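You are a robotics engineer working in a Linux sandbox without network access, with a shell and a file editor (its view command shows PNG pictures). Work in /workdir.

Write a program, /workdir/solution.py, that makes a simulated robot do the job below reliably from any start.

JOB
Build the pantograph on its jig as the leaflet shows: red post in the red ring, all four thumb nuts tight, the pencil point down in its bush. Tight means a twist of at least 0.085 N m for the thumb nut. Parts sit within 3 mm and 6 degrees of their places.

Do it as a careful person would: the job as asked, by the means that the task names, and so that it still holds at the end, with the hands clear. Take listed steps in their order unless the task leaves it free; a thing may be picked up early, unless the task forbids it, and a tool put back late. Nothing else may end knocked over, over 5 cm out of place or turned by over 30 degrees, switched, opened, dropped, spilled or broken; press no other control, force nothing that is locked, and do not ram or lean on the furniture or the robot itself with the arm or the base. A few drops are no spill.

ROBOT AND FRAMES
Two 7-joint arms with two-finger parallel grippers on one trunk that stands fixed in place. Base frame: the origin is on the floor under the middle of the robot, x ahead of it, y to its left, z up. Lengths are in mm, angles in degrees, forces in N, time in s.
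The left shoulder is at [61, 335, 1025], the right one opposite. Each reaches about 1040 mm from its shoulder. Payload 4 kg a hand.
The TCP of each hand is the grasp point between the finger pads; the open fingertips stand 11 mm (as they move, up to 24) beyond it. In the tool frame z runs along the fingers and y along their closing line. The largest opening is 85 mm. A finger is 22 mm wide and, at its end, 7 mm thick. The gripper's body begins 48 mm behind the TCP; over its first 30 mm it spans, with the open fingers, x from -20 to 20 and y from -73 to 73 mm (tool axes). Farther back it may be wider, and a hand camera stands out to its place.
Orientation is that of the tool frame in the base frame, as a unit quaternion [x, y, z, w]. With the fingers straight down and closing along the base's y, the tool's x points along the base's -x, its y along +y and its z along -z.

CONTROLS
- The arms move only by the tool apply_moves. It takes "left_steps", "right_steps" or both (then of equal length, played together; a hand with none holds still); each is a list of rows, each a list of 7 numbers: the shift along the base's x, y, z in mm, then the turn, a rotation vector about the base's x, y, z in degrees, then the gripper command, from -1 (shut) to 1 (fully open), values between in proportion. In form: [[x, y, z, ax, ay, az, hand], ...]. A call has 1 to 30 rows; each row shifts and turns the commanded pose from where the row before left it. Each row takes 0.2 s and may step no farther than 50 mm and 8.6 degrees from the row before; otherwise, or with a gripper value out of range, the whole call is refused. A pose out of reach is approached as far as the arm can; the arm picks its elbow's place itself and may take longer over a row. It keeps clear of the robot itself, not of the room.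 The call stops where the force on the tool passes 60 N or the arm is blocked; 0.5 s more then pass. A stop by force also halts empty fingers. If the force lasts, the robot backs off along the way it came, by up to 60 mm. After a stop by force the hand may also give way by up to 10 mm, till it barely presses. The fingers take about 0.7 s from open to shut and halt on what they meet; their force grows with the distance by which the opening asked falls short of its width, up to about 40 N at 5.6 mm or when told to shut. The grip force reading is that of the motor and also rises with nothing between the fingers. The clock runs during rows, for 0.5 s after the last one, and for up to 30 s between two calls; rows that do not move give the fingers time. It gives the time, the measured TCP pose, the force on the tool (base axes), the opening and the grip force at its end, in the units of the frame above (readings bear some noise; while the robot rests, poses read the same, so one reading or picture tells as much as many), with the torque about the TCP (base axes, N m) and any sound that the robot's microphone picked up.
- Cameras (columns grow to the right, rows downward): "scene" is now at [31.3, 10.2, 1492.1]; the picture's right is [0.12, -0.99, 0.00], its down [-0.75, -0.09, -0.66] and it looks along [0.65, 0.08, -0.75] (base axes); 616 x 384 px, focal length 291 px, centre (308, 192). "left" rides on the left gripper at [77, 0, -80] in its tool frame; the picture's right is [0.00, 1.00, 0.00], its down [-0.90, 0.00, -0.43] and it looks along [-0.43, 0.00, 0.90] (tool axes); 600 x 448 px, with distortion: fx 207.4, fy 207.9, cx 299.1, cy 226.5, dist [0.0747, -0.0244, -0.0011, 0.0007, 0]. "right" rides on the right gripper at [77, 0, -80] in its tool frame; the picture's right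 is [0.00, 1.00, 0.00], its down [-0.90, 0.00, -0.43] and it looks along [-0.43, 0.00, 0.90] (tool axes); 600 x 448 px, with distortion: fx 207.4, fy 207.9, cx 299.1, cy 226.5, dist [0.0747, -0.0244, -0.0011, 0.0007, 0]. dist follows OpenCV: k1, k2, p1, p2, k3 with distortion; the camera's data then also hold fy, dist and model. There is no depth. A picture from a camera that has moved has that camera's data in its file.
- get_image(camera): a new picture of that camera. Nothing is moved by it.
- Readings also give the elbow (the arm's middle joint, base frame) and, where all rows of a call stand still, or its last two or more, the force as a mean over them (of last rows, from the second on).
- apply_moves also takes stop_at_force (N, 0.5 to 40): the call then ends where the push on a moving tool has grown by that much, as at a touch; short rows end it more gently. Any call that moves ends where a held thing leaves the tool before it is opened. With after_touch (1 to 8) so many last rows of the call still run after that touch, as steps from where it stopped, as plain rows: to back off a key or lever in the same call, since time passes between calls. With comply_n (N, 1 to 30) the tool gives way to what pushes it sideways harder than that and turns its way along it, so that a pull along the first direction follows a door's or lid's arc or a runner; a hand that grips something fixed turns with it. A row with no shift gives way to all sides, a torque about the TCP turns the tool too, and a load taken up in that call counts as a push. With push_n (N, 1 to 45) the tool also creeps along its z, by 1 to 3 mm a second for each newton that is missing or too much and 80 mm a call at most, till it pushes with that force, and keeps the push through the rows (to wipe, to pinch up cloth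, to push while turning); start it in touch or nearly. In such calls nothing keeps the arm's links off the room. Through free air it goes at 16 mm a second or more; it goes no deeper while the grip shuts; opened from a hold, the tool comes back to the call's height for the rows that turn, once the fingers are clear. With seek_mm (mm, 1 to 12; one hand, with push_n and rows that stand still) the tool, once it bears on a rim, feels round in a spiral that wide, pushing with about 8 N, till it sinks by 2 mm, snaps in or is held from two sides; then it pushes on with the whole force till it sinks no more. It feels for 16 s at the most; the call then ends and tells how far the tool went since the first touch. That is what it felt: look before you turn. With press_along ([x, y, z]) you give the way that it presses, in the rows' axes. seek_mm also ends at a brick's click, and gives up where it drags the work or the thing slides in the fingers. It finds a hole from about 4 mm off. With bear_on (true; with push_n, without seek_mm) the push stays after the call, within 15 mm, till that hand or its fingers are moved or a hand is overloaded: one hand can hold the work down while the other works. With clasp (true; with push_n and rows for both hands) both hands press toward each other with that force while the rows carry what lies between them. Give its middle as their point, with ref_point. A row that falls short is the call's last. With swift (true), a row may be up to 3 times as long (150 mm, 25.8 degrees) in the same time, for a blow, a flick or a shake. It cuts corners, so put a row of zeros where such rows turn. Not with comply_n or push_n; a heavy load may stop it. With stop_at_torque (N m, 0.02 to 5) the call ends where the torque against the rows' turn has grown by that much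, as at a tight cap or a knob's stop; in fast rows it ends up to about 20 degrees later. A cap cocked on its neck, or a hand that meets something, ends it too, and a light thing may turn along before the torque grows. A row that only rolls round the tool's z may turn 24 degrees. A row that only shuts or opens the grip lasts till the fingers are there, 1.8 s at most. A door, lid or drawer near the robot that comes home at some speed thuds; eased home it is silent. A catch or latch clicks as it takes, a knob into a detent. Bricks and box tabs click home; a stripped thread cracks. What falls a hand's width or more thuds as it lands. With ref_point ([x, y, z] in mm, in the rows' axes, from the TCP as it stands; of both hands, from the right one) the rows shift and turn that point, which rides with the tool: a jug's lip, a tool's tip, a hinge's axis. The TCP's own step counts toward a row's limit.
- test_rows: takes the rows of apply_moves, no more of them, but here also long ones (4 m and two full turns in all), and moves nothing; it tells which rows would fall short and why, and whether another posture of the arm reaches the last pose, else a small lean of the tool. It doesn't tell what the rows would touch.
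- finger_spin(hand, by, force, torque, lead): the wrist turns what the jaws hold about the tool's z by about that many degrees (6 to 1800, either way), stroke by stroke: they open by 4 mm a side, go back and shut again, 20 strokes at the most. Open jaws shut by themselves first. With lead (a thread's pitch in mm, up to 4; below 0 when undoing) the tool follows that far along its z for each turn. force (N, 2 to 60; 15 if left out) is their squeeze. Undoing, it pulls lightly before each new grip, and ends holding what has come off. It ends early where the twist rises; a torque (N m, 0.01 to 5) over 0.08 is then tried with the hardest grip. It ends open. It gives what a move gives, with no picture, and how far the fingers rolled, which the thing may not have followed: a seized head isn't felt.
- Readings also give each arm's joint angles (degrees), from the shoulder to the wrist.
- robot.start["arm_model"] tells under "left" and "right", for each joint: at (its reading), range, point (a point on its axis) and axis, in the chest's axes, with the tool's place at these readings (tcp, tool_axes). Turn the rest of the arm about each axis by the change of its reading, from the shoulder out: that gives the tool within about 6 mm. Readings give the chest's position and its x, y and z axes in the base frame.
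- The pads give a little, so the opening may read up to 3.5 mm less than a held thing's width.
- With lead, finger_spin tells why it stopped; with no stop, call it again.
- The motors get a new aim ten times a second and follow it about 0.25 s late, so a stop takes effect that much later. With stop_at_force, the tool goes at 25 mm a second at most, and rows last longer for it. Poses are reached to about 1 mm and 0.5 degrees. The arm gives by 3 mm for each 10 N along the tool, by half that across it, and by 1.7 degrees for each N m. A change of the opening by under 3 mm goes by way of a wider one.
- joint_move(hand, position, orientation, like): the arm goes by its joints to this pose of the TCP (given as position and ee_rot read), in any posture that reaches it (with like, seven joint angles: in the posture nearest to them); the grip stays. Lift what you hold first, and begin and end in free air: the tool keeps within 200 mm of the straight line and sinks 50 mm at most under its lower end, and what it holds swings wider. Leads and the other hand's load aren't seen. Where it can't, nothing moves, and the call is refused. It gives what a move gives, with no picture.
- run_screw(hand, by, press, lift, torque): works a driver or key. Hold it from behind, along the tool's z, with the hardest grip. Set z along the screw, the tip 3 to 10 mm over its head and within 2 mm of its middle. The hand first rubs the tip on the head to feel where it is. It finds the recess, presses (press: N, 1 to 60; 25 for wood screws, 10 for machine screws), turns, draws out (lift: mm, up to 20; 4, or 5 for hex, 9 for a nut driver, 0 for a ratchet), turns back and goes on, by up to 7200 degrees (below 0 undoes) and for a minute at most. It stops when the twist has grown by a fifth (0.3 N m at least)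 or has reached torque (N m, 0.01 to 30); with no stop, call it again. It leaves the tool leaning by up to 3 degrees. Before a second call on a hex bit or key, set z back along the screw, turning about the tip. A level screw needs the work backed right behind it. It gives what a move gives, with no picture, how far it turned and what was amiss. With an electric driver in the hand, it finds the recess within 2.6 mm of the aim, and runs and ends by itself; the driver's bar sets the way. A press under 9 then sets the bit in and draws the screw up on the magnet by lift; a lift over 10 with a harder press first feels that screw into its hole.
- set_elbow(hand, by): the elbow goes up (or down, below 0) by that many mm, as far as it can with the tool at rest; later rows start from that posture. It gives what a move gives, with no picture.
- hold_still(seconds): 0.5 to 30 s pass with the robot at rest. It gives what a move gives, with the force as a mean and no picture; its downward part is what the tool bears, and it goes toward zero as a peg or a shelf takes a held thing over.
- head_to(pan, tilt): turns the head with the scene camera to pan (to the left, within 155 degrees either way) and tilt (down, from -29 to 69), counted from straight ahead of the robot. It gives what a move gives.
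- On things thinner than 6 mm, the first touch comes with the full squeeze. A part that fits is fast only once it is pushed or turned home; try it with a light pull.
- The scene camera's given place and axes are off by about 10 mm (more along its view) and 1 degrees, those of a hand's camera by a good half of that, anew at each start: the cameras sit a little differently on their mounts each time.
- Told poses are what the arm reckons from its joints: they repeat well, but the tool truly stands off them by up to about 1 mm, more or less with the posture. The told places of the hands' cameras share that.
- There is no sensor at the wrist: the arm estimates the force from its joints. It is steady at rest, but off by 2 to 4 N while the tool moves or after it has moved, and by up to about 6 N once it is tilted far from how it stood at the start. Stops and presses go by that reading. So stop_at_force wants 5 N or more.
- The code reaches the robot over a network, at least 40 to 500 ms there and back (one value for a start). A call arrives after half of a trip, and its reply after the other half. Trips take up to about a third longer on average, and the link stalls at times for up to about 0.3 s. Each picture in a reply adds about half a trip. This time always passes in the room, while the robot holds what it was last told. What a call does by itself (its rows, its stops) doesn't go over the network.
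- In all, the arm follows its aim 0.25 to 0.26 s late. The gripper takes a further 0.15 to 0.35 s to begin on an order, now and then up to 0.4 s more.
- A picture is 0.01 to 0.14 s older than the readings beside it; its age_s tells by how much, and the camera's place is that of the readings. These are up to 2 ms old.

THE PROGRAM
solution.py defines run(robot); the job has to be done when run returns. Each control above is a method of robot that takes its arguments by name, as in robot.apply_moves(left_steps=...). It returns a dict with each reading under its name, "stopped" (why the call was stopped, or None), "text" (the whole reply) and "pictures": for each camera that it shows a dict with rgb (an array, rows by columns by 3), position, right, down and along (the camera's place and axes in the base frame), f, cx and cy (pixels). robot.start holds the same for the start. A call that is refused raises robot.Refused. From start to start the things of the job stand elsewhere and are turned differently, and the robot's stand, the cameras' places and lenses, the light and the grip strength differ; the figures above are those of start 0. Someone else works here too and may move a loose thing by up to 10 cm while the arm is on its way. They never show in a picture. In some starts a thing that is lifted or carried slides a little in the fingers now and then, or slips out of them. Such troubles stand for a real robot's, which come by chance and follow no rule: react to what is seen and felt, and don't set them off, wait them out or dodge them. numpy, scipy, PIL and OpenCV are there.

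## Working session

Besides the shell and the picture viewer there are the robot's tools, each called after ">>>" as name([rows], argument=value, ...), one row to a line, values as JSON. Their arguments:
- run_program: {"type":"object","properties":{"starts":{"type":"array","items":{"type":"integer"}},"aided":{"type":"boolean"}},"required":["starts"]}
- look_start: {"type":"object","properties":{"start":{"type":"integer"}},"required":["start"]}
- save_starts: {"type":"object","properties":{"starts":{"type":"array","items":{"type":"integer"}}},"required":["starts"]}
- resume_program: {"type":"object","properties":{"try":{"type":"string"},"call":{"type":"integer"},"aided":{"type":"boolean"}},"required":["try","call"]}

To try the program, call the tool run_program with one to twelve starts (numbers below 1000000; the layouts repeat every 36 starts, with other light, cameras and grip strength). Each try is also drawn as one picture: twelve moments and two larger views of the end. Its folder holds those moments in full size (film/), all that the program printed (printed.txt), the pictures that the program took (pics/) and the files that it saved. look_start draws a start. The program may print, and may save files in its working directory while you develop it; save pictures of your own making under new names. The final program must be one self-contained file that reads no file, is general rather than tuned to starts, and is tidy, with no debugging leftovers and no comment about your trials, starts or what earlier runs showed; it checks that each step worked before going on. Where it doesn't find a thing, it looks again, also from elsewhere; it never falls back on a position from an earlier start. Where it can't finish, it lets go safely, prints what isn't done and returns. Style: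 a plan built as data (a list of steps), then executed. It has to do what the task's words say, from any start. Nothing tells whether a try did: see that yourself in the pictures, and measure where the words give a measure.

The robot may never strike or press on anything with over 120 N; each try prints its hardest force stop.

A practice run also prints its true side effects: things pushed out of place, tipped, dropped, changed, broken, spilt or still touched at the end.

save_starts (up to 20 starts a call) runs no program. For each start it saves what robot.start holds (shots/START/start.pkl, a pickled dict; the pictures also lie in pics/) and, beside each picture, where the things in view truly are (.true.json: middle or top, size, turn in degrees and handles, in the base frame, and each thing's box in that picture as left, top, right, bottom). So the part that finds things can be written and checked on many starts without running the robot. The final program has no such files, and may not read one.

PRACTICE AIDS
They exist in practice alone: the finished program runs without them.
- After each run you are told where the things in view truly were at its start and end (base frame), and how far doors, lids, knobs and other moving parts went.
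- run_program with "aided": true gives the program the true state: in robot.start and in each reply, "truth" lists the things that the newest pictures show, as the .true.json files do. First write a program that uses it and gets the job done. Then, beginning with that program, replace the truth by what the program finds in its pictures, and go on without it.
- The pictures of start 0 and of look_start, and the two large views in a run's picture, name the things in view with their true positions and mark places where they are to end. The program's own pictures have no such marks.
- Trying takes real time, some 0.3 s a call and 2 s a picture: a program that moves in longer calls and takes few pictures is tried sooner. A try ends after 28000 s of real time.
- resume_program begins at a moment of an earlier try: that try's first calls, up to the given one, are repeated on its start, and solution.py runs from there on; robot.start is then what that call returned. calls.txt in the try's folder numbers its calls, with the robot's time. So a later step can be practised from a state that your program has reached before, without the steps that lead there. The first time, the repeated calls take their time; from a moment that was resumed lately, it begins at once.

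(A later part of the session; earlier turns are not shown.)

>>> run_program(starts=[156,157,158,159,160,161,162,163,164,165,166,167])

```text
start 156: the program ran to its end; ended at 1315 s after 496 calls; force stops 0; side effects: none; picture: runs/035_start156/film.png
truly, at the start (base frame, mm): black post middle [586.0, -302.0, 758.0], turned -130.0 degrees; black post middle [527.0, -290.0, 758.0], turned -176.0 degrees; black post middle [493.0, -80.0, 758.0], turned -73.0 degrees; red tracer post middle [706.0, -267.0, 742.0], turned 74.0 degrees; plain long bar middle [623.0, 311.0, 752.0], turned -165.0 degrees; short bar middle [635.0, 266.0, 752.0], turned -165.0 degrees; short bar middle [647.0, 222.0, 752.0], turned -165.0 degrees; long bar with bush middle [619.0, 357.0, 759.0], turned -165.0 degrees; short yellow pencil middle [723.0, -208.0, 782.0], turned -90.0 degrees; thumb nut middle [524.0, -181.0, 761.0], turned -90.0 degrees; thumb nut middle [574.0, -181.0, 761.0], turned -90.0 degrees; thumb nut middle [624.0, -181.0, 761.0], turned -90.0 degrees; thumb nut middle [674.0, -181.0, 761.0], turned -90.0 degrees; fittings board middle [624.0, -206.0, 748.0], turned -90.0 degrees; bar rest middle [629.0, 288.0, 742.0], turned -75.0 degrees
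truly, at the end (base frame, mm): black post middle [699.0, 1.0, 762.0], turned 177.0 degrees; black post middle [614.0, -52.0, 762.0], turned -93.0 degrees; plain long bar middle [613.0, 54.0, 766.0], turned 148.0 degrees; short bar middle [571.0, -26.0, 766.0], turned 148.0 degrees; short bar middle [571.0, 27.0, 772.0], turned -148.0 degrees; long bar with bush middle [614.0, -52.0, 779.0], turned -148.0 degrees; short yellow pencil middle [529.0, -105.0, 795.0], turned -65.0 degrees; thumb nut middle [614.0, 54.0, 782.0], turned -77.0 degrees; thumb nut middle [529.0, 1.0, 782.0], turned -78.0 degrees; thumb nut middle [614.0, -52.0, 782.0], turned -82.0 degrees; thumb nut middle [699.0, 1.0, 782.0], turned -80.0 degrees; bar rest middle [629.0, 288.0, 742.0], turned -75.0 degrees; fittings board middle [624.0, -206.0, 748.0], turned -90.0 degrees
The pantograph is built.

start 157: the program ran to its end; ended at 1223 s after 467 calls; force stops 0; side effects: none; picture: runs/035_start157/film.png
truly, at the start (base frame, mm): black post middle [574.0, -235.0, 758.0], turned -59.0 degrees; black post middle [812.0, -248.0, 758.0], turned 116.0 degrees; black post middle [551.0, -11.0, 758.0], turned -131.0 degrees; red tracer post middle [551.0, -205.0, 742.0], turned 145.0 degrees; plain long bar middle [684.0, 339.0, 752.0], turned -180.0 degrees; short bar middle [684.0, 293.0, 752.0], turned -180.0 degrees; short bar middle [684.0, 247.0, 752.0], turned -180.0 degrees; long bar with bush middle [692.0, 385.0, 759.0], turned -180.0 degrees; short yellow pencil middle [786.0, -148.0, 782.0], turned -95.0 degrees; thumb nut middle [591.0, -103.0, 761.0], turned -95.0 degrees; thumb nut middle [641.0, -108.0, 761.0], turned -95.0 degrees; thumb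 nut middle [690.0, -112.0, 761.0], turned -95.0 degrees; thumb nut middle [740.0, -117.0, 761.0], turned -95.0 degrees; fittings board middle [688.0, -137.0, 748.0], turned -95.0 degrees; bar rest middle [684.0, 316.0, 742.0], turned -90.0 degrees
truly, at the end (base frame, mm): black post middle [684.0, 18.0, 762.0], turned -93.0 degrees; black post middle [769.0, 71.0, 762.0], turned -93.0 degrees; plain long bar middle [684.0, 124.0, 766.0], turned 148.0 degrees; short bar middle [642.0, 44.0, 766.0], turned 148.0 degrees; short bar middle [641.0, 98.0, 772.0], turned -148.0 degrees; long bar with bush middle [685.0, 18.0, 779.0], turned -148.0 degrees; short yellow pencil middle [600.0, -35.0, 795.0], turned -78.0 degrees; thumb nut middle [684.0, 124.0, 782.0], turned -68.0 degrees; thumb nut middle [769.0, 71.0, 782.0], turned -84.0 degrees; thumb nut middle [600.0, 71.0, 782.0], turned -84.0 degrees; thumb nut middle [684.0, 18.0, 782.0], turned -83.0 degrees; bar rest middle [684.0, 316.0, 742.0], turned -90.0 degrees
The pantograph is built.

start 158: the program ran to its end; ended at 1177 s after 448 calls; force stops 0; side effects: none; picture: runs/035_start158/film.png
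truly, at the start (base frame, mm): black post middle [565.0, -3.0, 758.0], turned -87.0 degrees; black post middle [649.0, -272.0, 758.0], turned -116.0 degrees; black post middle [559.0, -60.0, 758.0], turned -68.0 degrees; red tracer post middle [703.0, -213.0, 742.0], turned 50.0 degrees; plain long bar middle [679.0, 365.0, 752.0], turned -170.0 degrees; short bar middle [686.0, 319.0, 752.0], turned -170.0 degrees; short bar middle [694.0, 274.0, 752.0], turned -170.0 degrees; long bar with bush middle [679.0, 412.0, 759.0], turned -170.0 degrees; short yellow pencil middle [793.0, -138.0, 782.0], turned -90.0 degrees; thumb nut middle [594.0, -111.0, 761.0], turned -90.0 degrees; thumb nut middle [644.0, -111.0, 761.0], turned -90.0 degrees; thumb nut middle [694.0, -111.0, 761.0], turned -90.0 degrees; thumb nut middle [744.0, -111.0, 761.0], turned -90.0 degrees; fittings board middle [694.0, -136.0, 748.0], turned -90.0 degrees
truly, at the end (base frame, mm): black post middle [769.0, 71.0, 762.0], turned -93.0 degrees; black post middle [684.0, 18.0, 762.0], turned -93.0 degrees; plain long bar middle [685.0, 125.0, 766.0], turned 148.0 degrees; short bar middle [642.0, 45.0, 766.0], turned 149.0 degrees; short bar middle [641.0, 98.0, 772.0], turned -148.0 degrees; long bar with bush middle [685.0, 19.0, 779.0], turned -148.0 degrees; short yellow pencil middle [600.0, -35.0, 795.0], turned -79.0 degrees; thumb nut middle [600.0, 71.0, 782.0], turned -89.0 degrees; thumb nut middle [684.0, 124.0, 782.0], turned -78.0 degrees; thumb nut middle [769.0, 71.0, 782.0], turned -74.0 degrees; thumb nut middle [684.0, 18.0, 782.0], turned -80.0 degrees; bar rest middle [682.0, 342.0, 742.0], turned -80.0 degrees
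The pantograph is built.

start 159: the program ran to its end; ended at 1146 s after 455 calls; force stops 0; side effects: none; picture: runs/035_start159/film.png
truly, at the start (base frame, mm): black post middle [616.0, -215.0, 742.0], turned 33.0 degrees; black post middle [722.0, -254.0, 758.0], turned 107.0 degrees; black post middle [532.0, -26.0, 758.0], turned -136.0 degrees; red tracer post middle [569.0, -228.0, 742.0], turned -2.0 degrees; plain long bar middle [649.0, 375.0, 752.0], turned -180.0 degrees; short bar middle [649.0, 329.0, 752.0], turned -180.0 degrees; short bar middle [649.0, 283.0, 752.0], turned -180.0 degrees; long bar with bush middle [613.0, 493.0, 745.0], turned 45.0 degrees; short yellow pencil middle [758.0, -102.0, 782.0], turned -90.0 degrees; thumb nut middle [559.0, -75.0, 761.0], turned -90.0 degrees; thumb nut middle [609.0, -75.0, 761.0], turned -90.0 degrees; thumb nut middle [659.0, -75.0, 761.0], turned -90.0 degrees; thumb nut middle [709.0, -75.0, 761.0], turned -90.0 degrees; fittings board middle [659.0, -100.0, 748.0], turned -90.0 degrees; bar rest middle [649.0, 352.0, 742.0], turned -90.0 degrees
truly, at the end (base frame, mm): black post middle [649.0, 54.0, 762.0], turned 87.0 degrees; black post middle [734.0, 107.0, 762.0], turned 177.0 degrees; plain long bar middle [649.0, 160.0, 766.0], turned 148.0 degrees; short bar middle [607.0, 80.0, 766.0], turned 148.0 degrees; short bar middle [607.0, 133.0, 772.0], turned -148.0 degrees; long bar with bush middle [648.0, 53.0, 779.0], turned -148.0 degrees; short yellow pencil middle [563.0, 0.0, 795.0], turned -76.0 degrees; thumb nut middle [564.0, 107.0, 782.0], turned -80.0 degrees; thumb nut middle [649.0, 160.0, 782.0], turned -64.0 degrees; thumb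 nut middle [649.0, 54.0, 782.0], turned -90.0 degrees; thumb nut middle [734.0, 107.0, 782.0], turned -78.0 degrees; bar rest middle [649.0, 352.0, 742.0], turned -90.0 degrees
The pantograph is built.

start 160: the program ran to its end; ended at 1479 s after 547 calls; force stops 0; side effects: none; picture: runs/035_start160/film.png
truly, at the start (base frame, mm): black post middle [595.0, -273.0, 758.0], turned 43.0 degrees; black post middle [800.0, -228.0, 758.0], turned -130.0 degrees; black post middle [546.0, -215.0, 758.0], turned -91.0 degrees; red tracer post middle [760.0, -228.0, 742.0], turned 148.0 degrees; plain long bar middle [667.0, 355.0, 752.0], turned -158.0 degrees; short bar middle [684.0, 312.0, 752.0], turned -158.0 degrees; short bar middle [701.0, 269.0, 752.0], turned -158.0 degrees; long bar with bush middle [657.0, 400.0, 759.0], turned -158.0 degrees; short yellow pencil middle [793.0, -138.0, 782.0], turned -90.0 degrees; thumb nut middle [594.0, -111.0, 761.0], turned -90.0 degrees; thumb nut middle [644.0, -111.0, 761.0], turned -90.0 degrees; thumb nut middle [694.0, -111.0, 761.0], turned -90.0 degrees; thumb nut middle [744.0, -111.0, 761.0], turned -90.0 degrees; bar rest middle [675.0, 333.0, 742.0], turned -68.0 degrees; fittings board middle [694.0, -136.0, 748.0], turned -90.0 degrees
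truly, at the end (base frame, mm): black post middle [684.0, 18.0, 762.0], turned -3.0 degrees; black post middle [769.0, 71.0, 762.0], turned -93.0 degrees; plain long bar middle [685.0, 124.0, 766.0], turned 148.0 degrees; short bar middle [642.0, 45.0, 766.0], turned 148.0 degrees; short bar middle [641.0, 98.0, 772.0], turned -148.0 degrees; long bar with bush middle [685.0, 18.0, 779.0], turned -148.0 degrees; short yellow pencil middle [600.0, -35.0, 795.0], turned -70.0 degrees; thumb nut middle [769.0, 71.0, 782.0], turned -75.0 degrees; thumb nut middle [600.0, 71.0, 782.0], turned -80.0 degrees; thumb nut middle [684.0, 124.0, 782.0], turned -72.0 degrees; thumb nut middle [684.0, 18.0, 782.0], turned -80.0 degrees; bar rest middle [675.0, 333.0, 742.0], turned -68.0 degrees
Trying to screw a thumb nut tight on the ring post: stopped in row 10 (right hand): the held thing left the tool; the commanded pose is now the measured one.
The pantograph is built.

start 161: the program ran to its end; ended at 1337 s after 549 calls; force stops 0; side effects: none; picture: runs/035_start161/film.png
truly, at the start (base frame, mm): black post middle [682.0, -239.0, 758.0], turned 111.0 degrees; black post middle [734.0, -249.0, 758.0], turned 121.0 degrees; black post middle [508.0, 248.0, 758.0], turned -4.0 degrees; red tracer post middle [764.0, -155.0, 742.0], turned -64.0 degrees; plain long bar middle [623.0, 362.0, 752.0], turned 177.0 degrees; short bar middle [621.0, 316.0, 752.0], turned 177.0 degrees; short bar middle [618.0, 270.0, 752.0], turned 177.0 degrees; long bar with bush middle [634.0, 408.0, 759.0], turned 177.0 degrees; short yellow pencil middle [723.0, -138.0, 782.0], turned -90.0 degrees; thumb nut middle [524.0, -111.0, 761.0], turned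 -90.0 degrees; thumb nut middle [574.0, -111.0, 761.0], turned -90.0 degrees; thumb nut middle [624.0, -111.0, 761.0], turned -90.0 degrees; thumb nut middle [674.0, -111.0, 761.0], turned -90.0 degrees; fittings board middle [624.0, -136.0, 748.0], turned -90.0 degrees; bar rest middle [622.0, 339.0, 742.0], turned -93.0 degrees
truly, at the end (base frame, mm): black post middle [614.0, 18.0, 762.0], turned -93.0 degrees; black post middle [699.0, 71.0, 762.0], turned -3.0 degrees; plain long bar middle [614.0, 124.0, 766.0], turned 148.0 degrees; short bar middle [571.0, 45.0, 766.0], turned 148.0 degrees; short bar middle [571.0, 98.0, 772.0], turned -148.0 degrees; long bar with bush middle [614.0, 19.0, 779.0], turned -148.0 degrees; short yellow pencil middle [529.0, -35.0, 795.0], turned -77.0 degrees; thumb nut middle [529.0, 71.0, 782.0], turned -77.0 degrees; thumb nut middle [614.0, 124.0, 782.0], turned -62.0 degrees; thumb nut middle [614.0, 18.0, 782.0], turned -80.0 degrees; thumb nut middle [699.0, 71.0, 782.0], turned -78.0 degrees; bar rest middle [622.0, 339.0, 742.0], turned -93.0 degrees; fittings board middle [624.0, -136.0, 748.0], turned -90.0 degrees
The pantograph is built.

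start 162: the program ran to its end; ended at 1212 s after 487 calls; force stops 0; side effects: none; picture: runs/035_start162/film.png
truly, at the start (base frame, mm): black post middle [530.0, -82.0, 758.0], turned 96.0 degrees; black post middle [550.0, -313.0, 758.0], turned -3.0 degrees; black post middle [618.0, -299.0, 758.0], turned 30.0 degrees; red tracer post middle [686.0, -280.0, 742.0], turned -41.0 degrees; plain long bar middle [649.0, 304.0, 752.0], turned -180.0 degrees; short bar middle [649.0, 258.0, 752.0], turned -180.0 degrees; short bar middle [649.0, 212.0, 752.0], turned -180.0 degrees; long bar with bush middle [693.0, 441.0, 745.0], turned -45.0 degrees; short yellow pencil middle [776.0, -219.0, 782.0], turned -96.0 degrees; thumb nut middle [581.0, -172.0, 761.0], turned -96.0 degrees; thumb nut middle [631.0, -177.0, 761.0], turned -96.0 degrees; thumb nut middle [681.0, -182.0, 761.0], turned -96.0 degrees; thumb nut middle [730.0, -187.0, 761.0], turned -96.0 degrees; bar rest middle [649.0, 281.0, 742.0], turned -90.0 degrees; fittings board middle [678.0, -207.0, 748.0], turned -96.0 degrees; leaflet middle [884.0, 71.0, 868.0], turned -90.0 degrees
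truly, at the end (base frame, mm): black post middle [734.0, 36.0, 762.0], turned 87.0 degrees; black post middle [649.0, -17.0, 762.0], turned -3.0 degrees; plain long bar middle [649.0, 89.0, 766.0], turned 148.0 degrees; short bar middle [606.0, 10.0, 766.0], turned 148.0 degrees; short bar middle [606.0, 63.0, 772.0], turned -148.0 degrees; long bar with bush middle [650.0, -17.0, 779.0], turned -148.0 degrees; short yellow pencil middle [564.0, -70.0, 795.0], turned -77.0 degrees; thumb nut middle [649.0, 89.0, 782.0], turned -81.0 degrees; thumb nut middle [649.0, -17.0, 782.0], turned -82.0 degrees; thumb nut middle [564.0, 36.0, 782.0], turned -82.0 degrees; thumb nut middle [734.0, 36.0, 782.0], turned -83.0 degrees; bar rest middle [649.0, 281.0, 742.0], turned -90.0 degrees; fittings board middle [678.0, -206.0, 748.0], turned -96.0 degrees
The pantograph is built.

start 163: the program ran to its end; ended at 1278 s after 495 calls; force stops 0; side effects: none; picture: runs/035_start163/film.png
truly, at the start (base frame, mm): black post middle [575.0, -88.0, 758.0], turned 30.0 degrees; black post middle [594.0, -260.0, 742.0], turned 114.0 degrees; black post middle [574.0, -279.0, 758.0], turned 102.0 degrees; red tracer post middle [552.0, -226.0, 742.0], turned 86.0 degrees; plain long bar middle [681.0, 384.0, 752.0], turned -158.0 degrees; short bar middle [698.0, 341.0, 752.0], turned -158.0 degrees; short bar middle [715.0, 299.0, 752.0], turned -158.0 degrees; long bar with bush middle [671.0, 430.0, 759.0], turned -158.0 degrees; short yellow pencil middle [813.0, -181.0, 782.0], turned -101.0 degrees; thumb nut middle [623.0, -117.0, 761.0], turned -101.0 degrees; thumb nut middle [672.0, -126.0, 761.0], turned -101.0 degrees; thumb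 nut middle [721.0, -136.0, 761.0], turned -101.0 degrees; thumb nut middle [770.0, -145.0, 761.0], turned -101.0 degrees; fittings board middle [716.0, -160.0, 748.0], turned -101.0 degrees; bar rest middle [689.0, 363.0, 742.0], turned -68.0 degrees; leaflet middle [919.0, 106.0, 868.0], turned -90.0 degrees
truly, at the end (base frame, mm): black post middle [769.0, 71.0, 762.0], turned 87.0 degrees; black post middle [684.0, 18.0, 762.0], turned -93.0 degrees; plain long bar middle [684.0, 125.0, 766.0], turned 148.0 degrees; short bar middle [642.0, 44.0, 766.0], turned 148.0 degrees; short bar middle [641.0, 98.0, 772.0], turned -148.0 degrees; long bar with bush middle [684.0, 19.0, 779.0], turned -148.0 degrees; short yellow pencil middle [599.0, -35.0, 795.0], turned -80.0 degrees; thumb nut middle [684.0, 124.0, 782.0], turned -76.0 degrees; thumb nut middle [600.0, 71.0, 782.0], turned -91.0 degrees; thumb nut middle [684.0, 18.0, 782.0], turned -90.0 degrees; thumb nut middle [769.0, 71.0, 782.0], turned -92.0 degrees; bar rest middle [689.0, 363.0, 742.0], turned -68.0 degrees
The pantograph is built.

start 164: the program ran to its end; ended at 1223 s after 472 calls; force stops 0; side effects: none; picture: runs/035_start164/film.png
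truly, at the start (base frame, mm): black post middle [513.0, -131.0, 742.0], turned 130.0 degrees; black post middle [784.0, -257.0, 758.0], turned 134.0 degrees; black post middle [523.0, -186.0, 758.0], turned 82.0 degrees; red tracer post middle [722.0, -285.0, 742.0], turned -84.0 degrees; plain long bar middle [659.0, 340.0, 752.0], turned -172.0 degrees; short bar middle [666.0, 295.0, 752.0], turned -172.0 degrees; short bar middle [672.0, 249.0, 752.0], turned -172.0 degrees; long bar with bush middle [661.0, 387.0, 759.0], turned -172.0 degrees; short yellow pencil middle [758.0, -173.0, 782.0], turned -90.0 degrees; thumb nut middle [559.0, -146.0, 761.0], turned -90.0 degrees; thumb nut middle [609.0, -146.0, 761.0], turned -90.0 degrees; thumb nut middle [659.0, -146.0, 761.0], turned -90.0 degrees; thumb nut middle [709.0, -146.0, 761.0], turned -90.0 degrees; bar rest middle [663.0, 317.0, 742.0], turned -82.0 degrees; fittings board middle [659.0, -171.0, 748.0], turned -90.0 degrees
truly, at the end (base frame, mm): black post middle [649.0, -17.0, 762.0], turned 177.0 degrees; black post middle [734.0, 36.0, 762.0], turned 87.0 degrees; plain long bar middle [649.0, 89.0, 766.0], turned 148.0 degrees; short bar middle [607.0, 9.0, 766.0], turned 148.0 degrees; short bar middle [606.0, 62.0, 772.0], turned -148.0 degrees; long bar with bush middle [650.0, -17.0, 779.0], turned -148.0 degrees; short yellow pencil middle [565.0, -70.0, 795.0], turned -65.0 degrees; thumb nut middle [649.0, 89.0, 782.0], turned -63.0 degrees; thumb nut middle [734.0, 36.0, 782.0], turned -79.0 degrees; thumb nut middle [649.0, -17.0, 782.0], turned -78.0 degrees; thumb nut middle [564.0, 36.0, 782.0], turned -80.0 degrees; bar rest middle [663.0, 317.0, 742.0], turned -82.0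 degrees; fittings board middle [659.0, -171.0, 748.0], turned -90.0 degrees
The pantograph is built.

start 165: the program ran to its end; ended at 1375 s after 551 calls; force stops 0; side effects: none; picture: runs/035_start165/film.png
truly, at the start (base frame, mm): black post middle [805.0, -316.0, 758.0], turned -121.0 degrees; black post middle [582.0, -337.0, 758.0], turned 19.0 degrees; black post middle [558.0, -222.0, 758.0], turned 150.0 degrees; red tracer post middle [597.0, -291.0, 742.0], turned -113.0 degrees; plain long bar middle [688.0, 290.0, 752.0], turned -175.0 degrees; short bar middle [692.0, 244.0, 752.0], turned -175.0 degrees; short bar middle [695.0, 198.0, 752.0], turned -175.0 degrees; long bar with bush middle [692.0, 336.0, 759.0], turned -175.0 degrees; short yellow pencil middle [793.0, -208.0, 782.0], turned -90.0 degrees; thumb nut middle [595.0, -181.0, 761.0], turned -90.0 degrees; thumb nut middle [645.0, -181.0, 761.0], turned -90.0 degrees; thumb nut middle [695.0, -181.0, 761.0], turned -90.0 degrees; thumb nut middle [745.0, -181.0, 761.0], turned -90.0 degrees; fittings board middle [695.0, -206.0, 748.0], turned -90.0 degrees; bar rest middle [690.0, 267.0, 742.0], turned -85.0 degrees
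truly, at the end (base frame, mm): black post middle [684.0, -52.0, 762.0], turned -3.0 degrees; black post middle [769.0, 1.0, 762.0], turned 177.0 degrees; plain long bar middle [684.0, 54.0, 766.0], turned 148.0 degrees; short bar middle [642.0, -26.0, 766.0], turned 148.0 degrees; short bar middle [642.0, 27.0, 772.0], turned -148.0 degrees; long bar with bush middle [684.0, -52.0, 779.0], turned -148.0 degrees; short yellow pencil middle [599.0, -106.0, 795.0], turned -64.0 degrees; thumb nut middle [684.0, -52.0, 782.0], turned -80.0 degrees; thumb nut middle [769.0, 1.0, 782.0], turned -78.0 degrees; thumb nut middle [684.0, 54.0, 782.0], turned -79.0 degrees; bar rest middle [690.0, 267.0, 742.0], turned -85.0 degrees; fittings board middle [694.0, -207.0, 748.0], turned -90.0 degrees
Trying to set the red post in the red ring: the red post does not sit in its place.
The pantograph is built.

start 166: the program ran to its end; ended at 1457 s after 490 calls; force stops 0; side effects: none; picture: runs/035_start166/film.png
truly, at the start (base frame, mm): black post middle [735.0, -228.0, 758.0], turned 81.0 degrees; black post middle [627.0, -269.0, 758.0], turned -170.0 degrees; black post middle [804.0, -193.0, 758.0], turned 132.0 degrees; red tracer post middle [567.0, -68.0, 742.0], turned -179.0 degrees; plain long bar middle [691.0, 353.0, 752.0], turned -171.0 degrees; short bar middle [699.0, 308.0, 752.0], turned -171.0 degrees; short bar middle [706.0, 262.0, 752.0], turned -171.0 degrees; long bar with bush middle [692.0, 400.0, 759.0], turned -171.0 degrees; short yellow pencil middle [788.0, -138.0, 782.0], turned -93.0 degrees; thumb nut middle [591.0, -102.0, 761.0], turned -93.0 degrees; thumb nut middle [641.0, -104.0, 761.0], turned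 -93.0 degrees; thumb nut middle [691.0, -107.0, 761.0], turned -93.0 degrees; thumb nut middle [741.0, -109.0, 761.0], turned -93.0 degrees; fittings board middle [690.0, -132.0, 748.0], turned -93.0 degrees; bar rest middle [695.0, 330.0, 742.0], turned -81.0 degrees
truly, at the end (base frame, mm): black post middle [769.0, 71.0, 762.0], turned -93.0 degrees; black post middle [684.0, 18.0, 762.0], turned 87.0 degrees; plain long bar middle [685.0, 124.0, 766.0], turned 148.0 degrees; short bar middle [642.0, 45.0, 766.0], turned 148.0 degrees; short bar middle [641.0, 98.0, 772.0], turned -148.0 degrees; long bar with bush middle [685.0, 19.0, 779.0], turned -148.0 degrees; short yellow pencil middle [599.0, -34.0, 795.0], turned -79.0 degrees; thumb nut middle [600.0, 71.0, 782.0], turned -82.0 degrees; thumb nut middle [684.0, 124.0, 782.0], turned -78.0 degrees; thumb nut middle [769.0, 71.0, 782.0], turned -79.0 degrees; thumb nut middle [684.0, 18.0, 782.0], turned -79.0 degrees; bar rest middle [695.0, 330.0, 742.0], turned -81.0 degrees
Trying to set the red post in the red ring: stopped in row 12 (right hand): the held thing left the tool; the commanded pose is now the measured one.
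The pantograph is built.

start 167: the program ran to its end; ended at 1552 s after 559 calls; force stops 0; side effects: none; picture: runs/035_start167/film.png
truly, at the start (base frame, mm): black post middle [631.0, -249.0, 758.0], turned 147.0 degrees; black post middle [733.0, -274.0, 758.0], turned -173.0 degrees; black post middle [561.0, -86.0, 758.0], turned 35.0 degrees; red tracer post middle [809.0, -264.0, 742.0], turned 174.0 degrees; plain long bar middle [701.0, 384.0, 752.0], turned -169.0 degrees; short bar middle [710.0, 339.0, 752.0], turned -169.0 degrees; short bar middle [719.0, 293.0, 752.0], turned -169.0 degrees; long bar with bush middle [700.0, 430.0, 759.0], turned -169.0 degrees; short yellow pencil middle [787.0, -195.0, 782.0], turned -108.0 degrees; thumb nut middle [607.0, -107.0, 761.0], turned -108.0 degrees; thumb nut middle [654.0, -122.0, 761.0], turned -108.0 degrees; thumb nut middle [702.0, -138.0, 761.0], turned -108.0 degrees; thumb nut middle [749.0, -154.0, 761.0], turned -108.0 degrees; fittings board middle [694.0, -162.0, 748.0], turned -108.0 degrees
truly, at the end (base frame, mm): black post middle [684.0, 18.0, 762.0], turned -3.0 degrees; black post middle [769.0, 71.0, 762.0], turned 87.0 degrees; plain long bar middle [684.0, 125.0, 766.0], turned 148.0 degrees; short bar middle [642.0, 45.0, 766.0], turned 148.0 degrees; short bar middle [642.0, 98.0, 772.0], turned -148.0 degrees; long bar with bush middle [684.0, 18.0, 779.0], turned -148.0 degrees; short yellow pencil middle [599.0, -35.0, 795.0], turned -100.0 degrees; thumb nut middle [684.0, 124.0, 782.0], turned -94.0 degrees; thumb nut middle [684.0, 18.0, 782.0], turned -104.0 degrees; thumb nut middle [600.0, 71.0, 782.0], turned -103.0 degrees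; thumb nut middle [769.0, 71.0, 782.0], turned -95.0 degrees; bar rest middle [706.0, 361.0, 742.0], turned -79.0 degrees
Trying to screw a thumb nut tight on the left post: stopped in row 9 (left hand): the held thing left the tool; the commanded pose is now the measured one.
The pantograph is built.
```

```bash
cd /workdir && md5sum solution.py && wc -l solution.py && ls && cat /tmp/endm.py && cat /tmp/redcheck.py
```

```text
f831a5da5f3beac1a9eaedee7890eaa2  solution.py
1753 solution.py
build.sh
dev
m.png
m111.png
m114.png
m126.png
m130.png
m2.png
pics
redcheck.png
runs
shots
solution.py
src
src_019
src_020
src_021
src_022b
src_028
src_035
src_old
start0
tab.py
tab2.py
z.png
z127.png
z166.png
z202.png
import glob, sys, cv2, numpy as np
run=sys.argv[1]; tiles=[]
for d in sorted(glob.glob(f'runs/{run}_start*')):
    f=sorted(glob.glob(d+'/pics/*_[lr]*.png'))[-1]
    t=cv2.resize(cv2.imread(f),(400,299)); cv2.putText(t,d.split('start')[-1],(4,18),0,0.6,(0,0,255),2); tiles.append(t)
while len(tiles)%4: tiles.append(tiles[0]*0)
cv2.imwrite('m.png',np.vstack([np.hstack(tiles[i:i+4]) for i in range(0,len(tiles),4)]))
import glob, cv2, numpy as np
from scipy import ndimage
tiles=[]
for s in range(100,112):
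    best=None
    for f in sorted(glob.glob(f'runs/028_start{s}/pics/*_[lr]*.png')):
        im=cv2.imread(f); b,g,r=[im[...,i].astype(float) for i in range(3)]
        red=(r>1.5*g)&(r>1.4*b)&(r>110)&(g<1.15*b+8)
        wood=(r>150)&(r>1.25*b)&(g>0.68*r)&(g<0.93*r)
        lab,n=ndimage.label(ndimage.binary_dilation(red,iterations=3))
        if not n: continue
        sz=ndimage.sum(red,lab,range(1,n+1)); k=np.argmax(sz)
        if sz[k]<120: continue
        y,x=map(int,ndimage.center_of_mass(red&(lab==k+1)))
        if not(50<x<550 and 50<y<398): continue
        if wood[y-50:y+50,x-50:x+50].sum()<250: best=(f,x,y,im)
    f,x,y,im=best
    t=cv2.resize(im[y-50:y+50,x-50:x+50],(260,260),interpolation=cv2.INTER_CUBIC)
    cv2.putText(t,f'{s} '+f.split('/')[-1][:-4],(4,16),0,0.5,(0,255,255),1)
    tiles.append(t)
cv2.imwrite('redcheck.png',np.vstack([np.hstack(tiles[i:i+4]) for i in (0,4,8)]))
```

```bash
cd /workdir && python3 /tmp/endm.py 035 && sed -e 's/range(100,112)/range(156,168)/; s/028_/035_/' /tmp/redcheck.py > /tmp/r3.py && python3 /tmp/r3.py; ls runs | tail -14; ls runs/035_start165; cat runs/035_start165/printed.txt
```

```text
033_start126
034_start126
035_start156
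035_start157
035_start158
035_start159
035_start160
035_start161
035_start162
035_start163
035_start164
035_start165
035_start166
035_start167
calls.txt
film
film.png
pics
printed.txt
solution.py
Trying to set the red post in the red ring: the red post does not sit in its place.
The pantograph is built.
```

View /workdir/m.png

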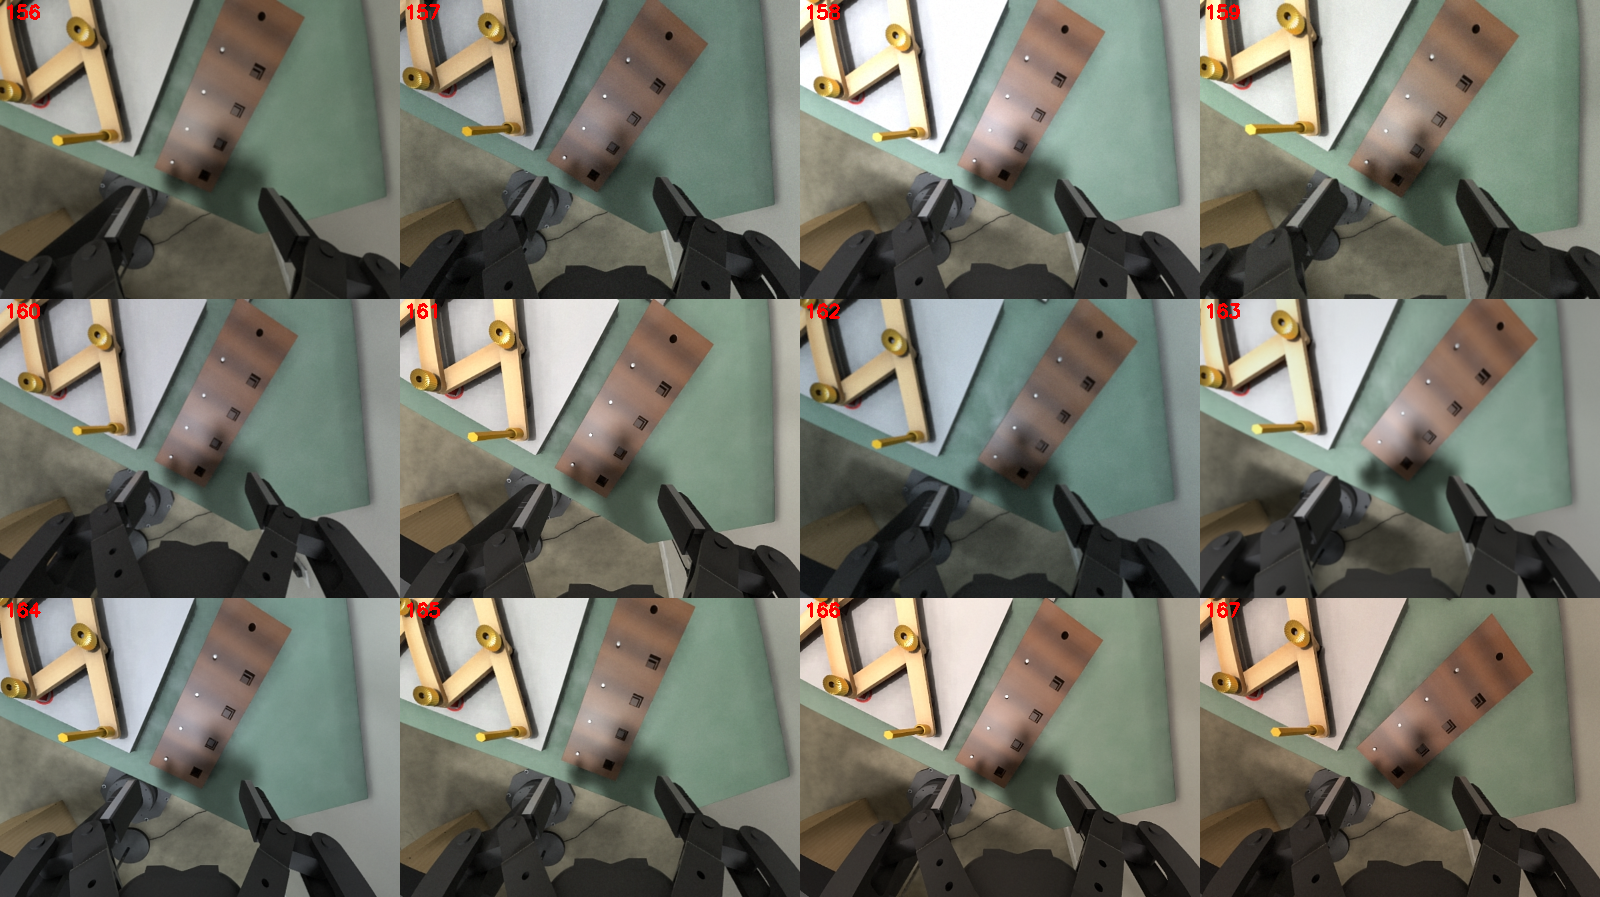

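View /workdir/redcheck.png

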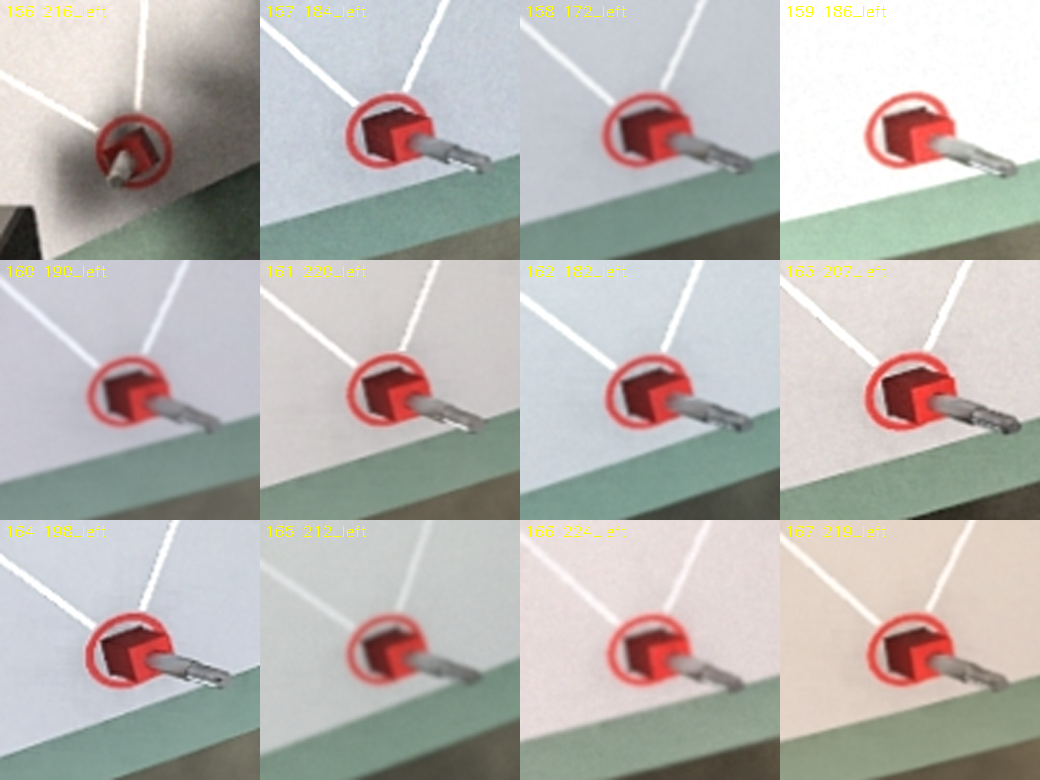

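View /workdir/runs/035_start165/film.png

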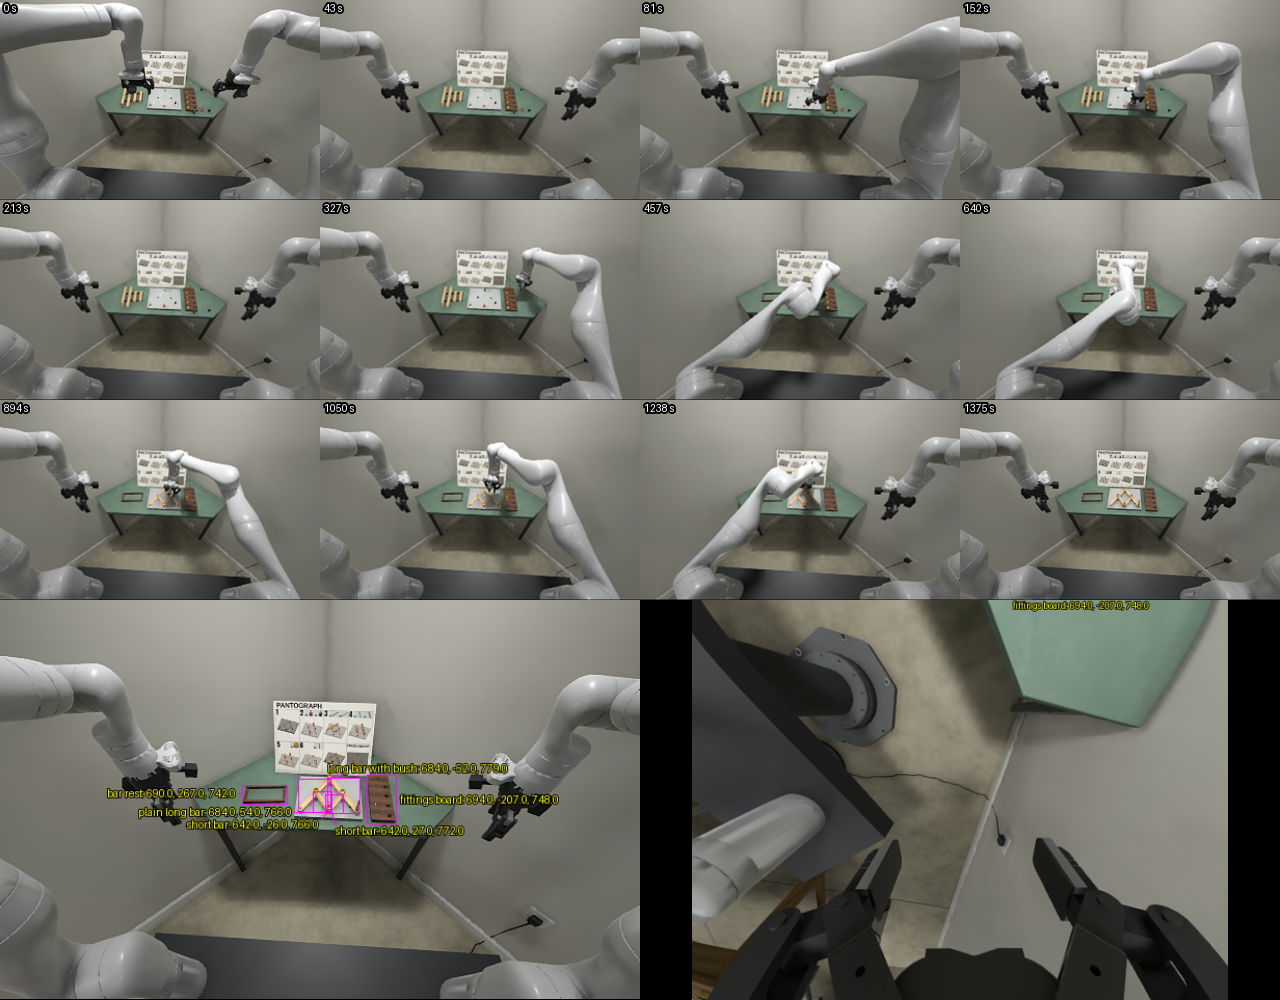

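```bash
cd /workdir && for d in runs/035_start*; do echo "== $d $(md5sum < $d/solution.py)"; cat $d/printed.txt; grep -ci thud $d/calls.txt; done; grep -nE "open\(|imwrite|pickle|truth|np\.load|np\.save" solution.py | head; ls runs/035_start165/film
```

```text
== runs/035_start156 f831a5da5f3beac1a9eaedee7890eaa2  -
The pantograph is built.
0
== runs/035_start157 f831a5da5f3beac1a9eaedee7890eaa2  -
The pantograph is built.
0
== runs/035_start158 f831a5da5f3beac1a9eaedee7890eaa2  -
The pantograph is built.
0
== runs/035_start159 f831a5da5f3beac1a9eaedee7890eaa2  -
The pantograph is built.
0
== runs/035_start160 f831a5da5f3beac1a9eaedee7890eaa2  -
Trying to screw a thumb nut tight on the ring post: stopped in row 10 (right hand): the held thing left the tool; the commanded pose is now the measured one.
The pantograph is built.
0
== runs/035_start161 f831a5da5f3beac1a9eaedee7890eaa2  -
The pantograph is built.
0
== runs/035_start162 f831a5da5f3beac1a9eaedee7890eaa2  -
The pantograph is built.
0
== runs/035_start163 f831a5da5f3beac1a9eaedee7890eaa2  -
The pantograph is built.
0
== runs/035_start164 f831a5da5f3beac1a9eaedee7890eaa2  -
The pantograph is built.
0
== runs/035_start165 f831a5da5f3beac1a9eaedee7890eaa2  -
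Trying to set the red post in the red ring: the red post does not sit in its place.
The pantograph is built.
0
== runs/035_start166 f831a5da5f3beac1a9eaedee7890eaa2  -
Trying to set the red post in the red ring: stopped in row 12 (right hand): the held thing left the tool; the commanded pose is now the measured one.
The pantograph is built.
0
== runs/035_start167 f831a5da5f3beac1a9eaedee7890eaa2  -
Trying to screw a thumb nut tight on the left post: stopped in row 9 (left hand): the held thing left the tool; the commanded pose is now the measured one.
The pantograph is built.
0
00_0s.png
01_43s.png
02_81s.png
03_152s.png
04_213s.png
05_327s.png
06_457s.png
07_640s.png
08_894s.png
09_1050s.png
10_1238s.png
11_1375s.png
```

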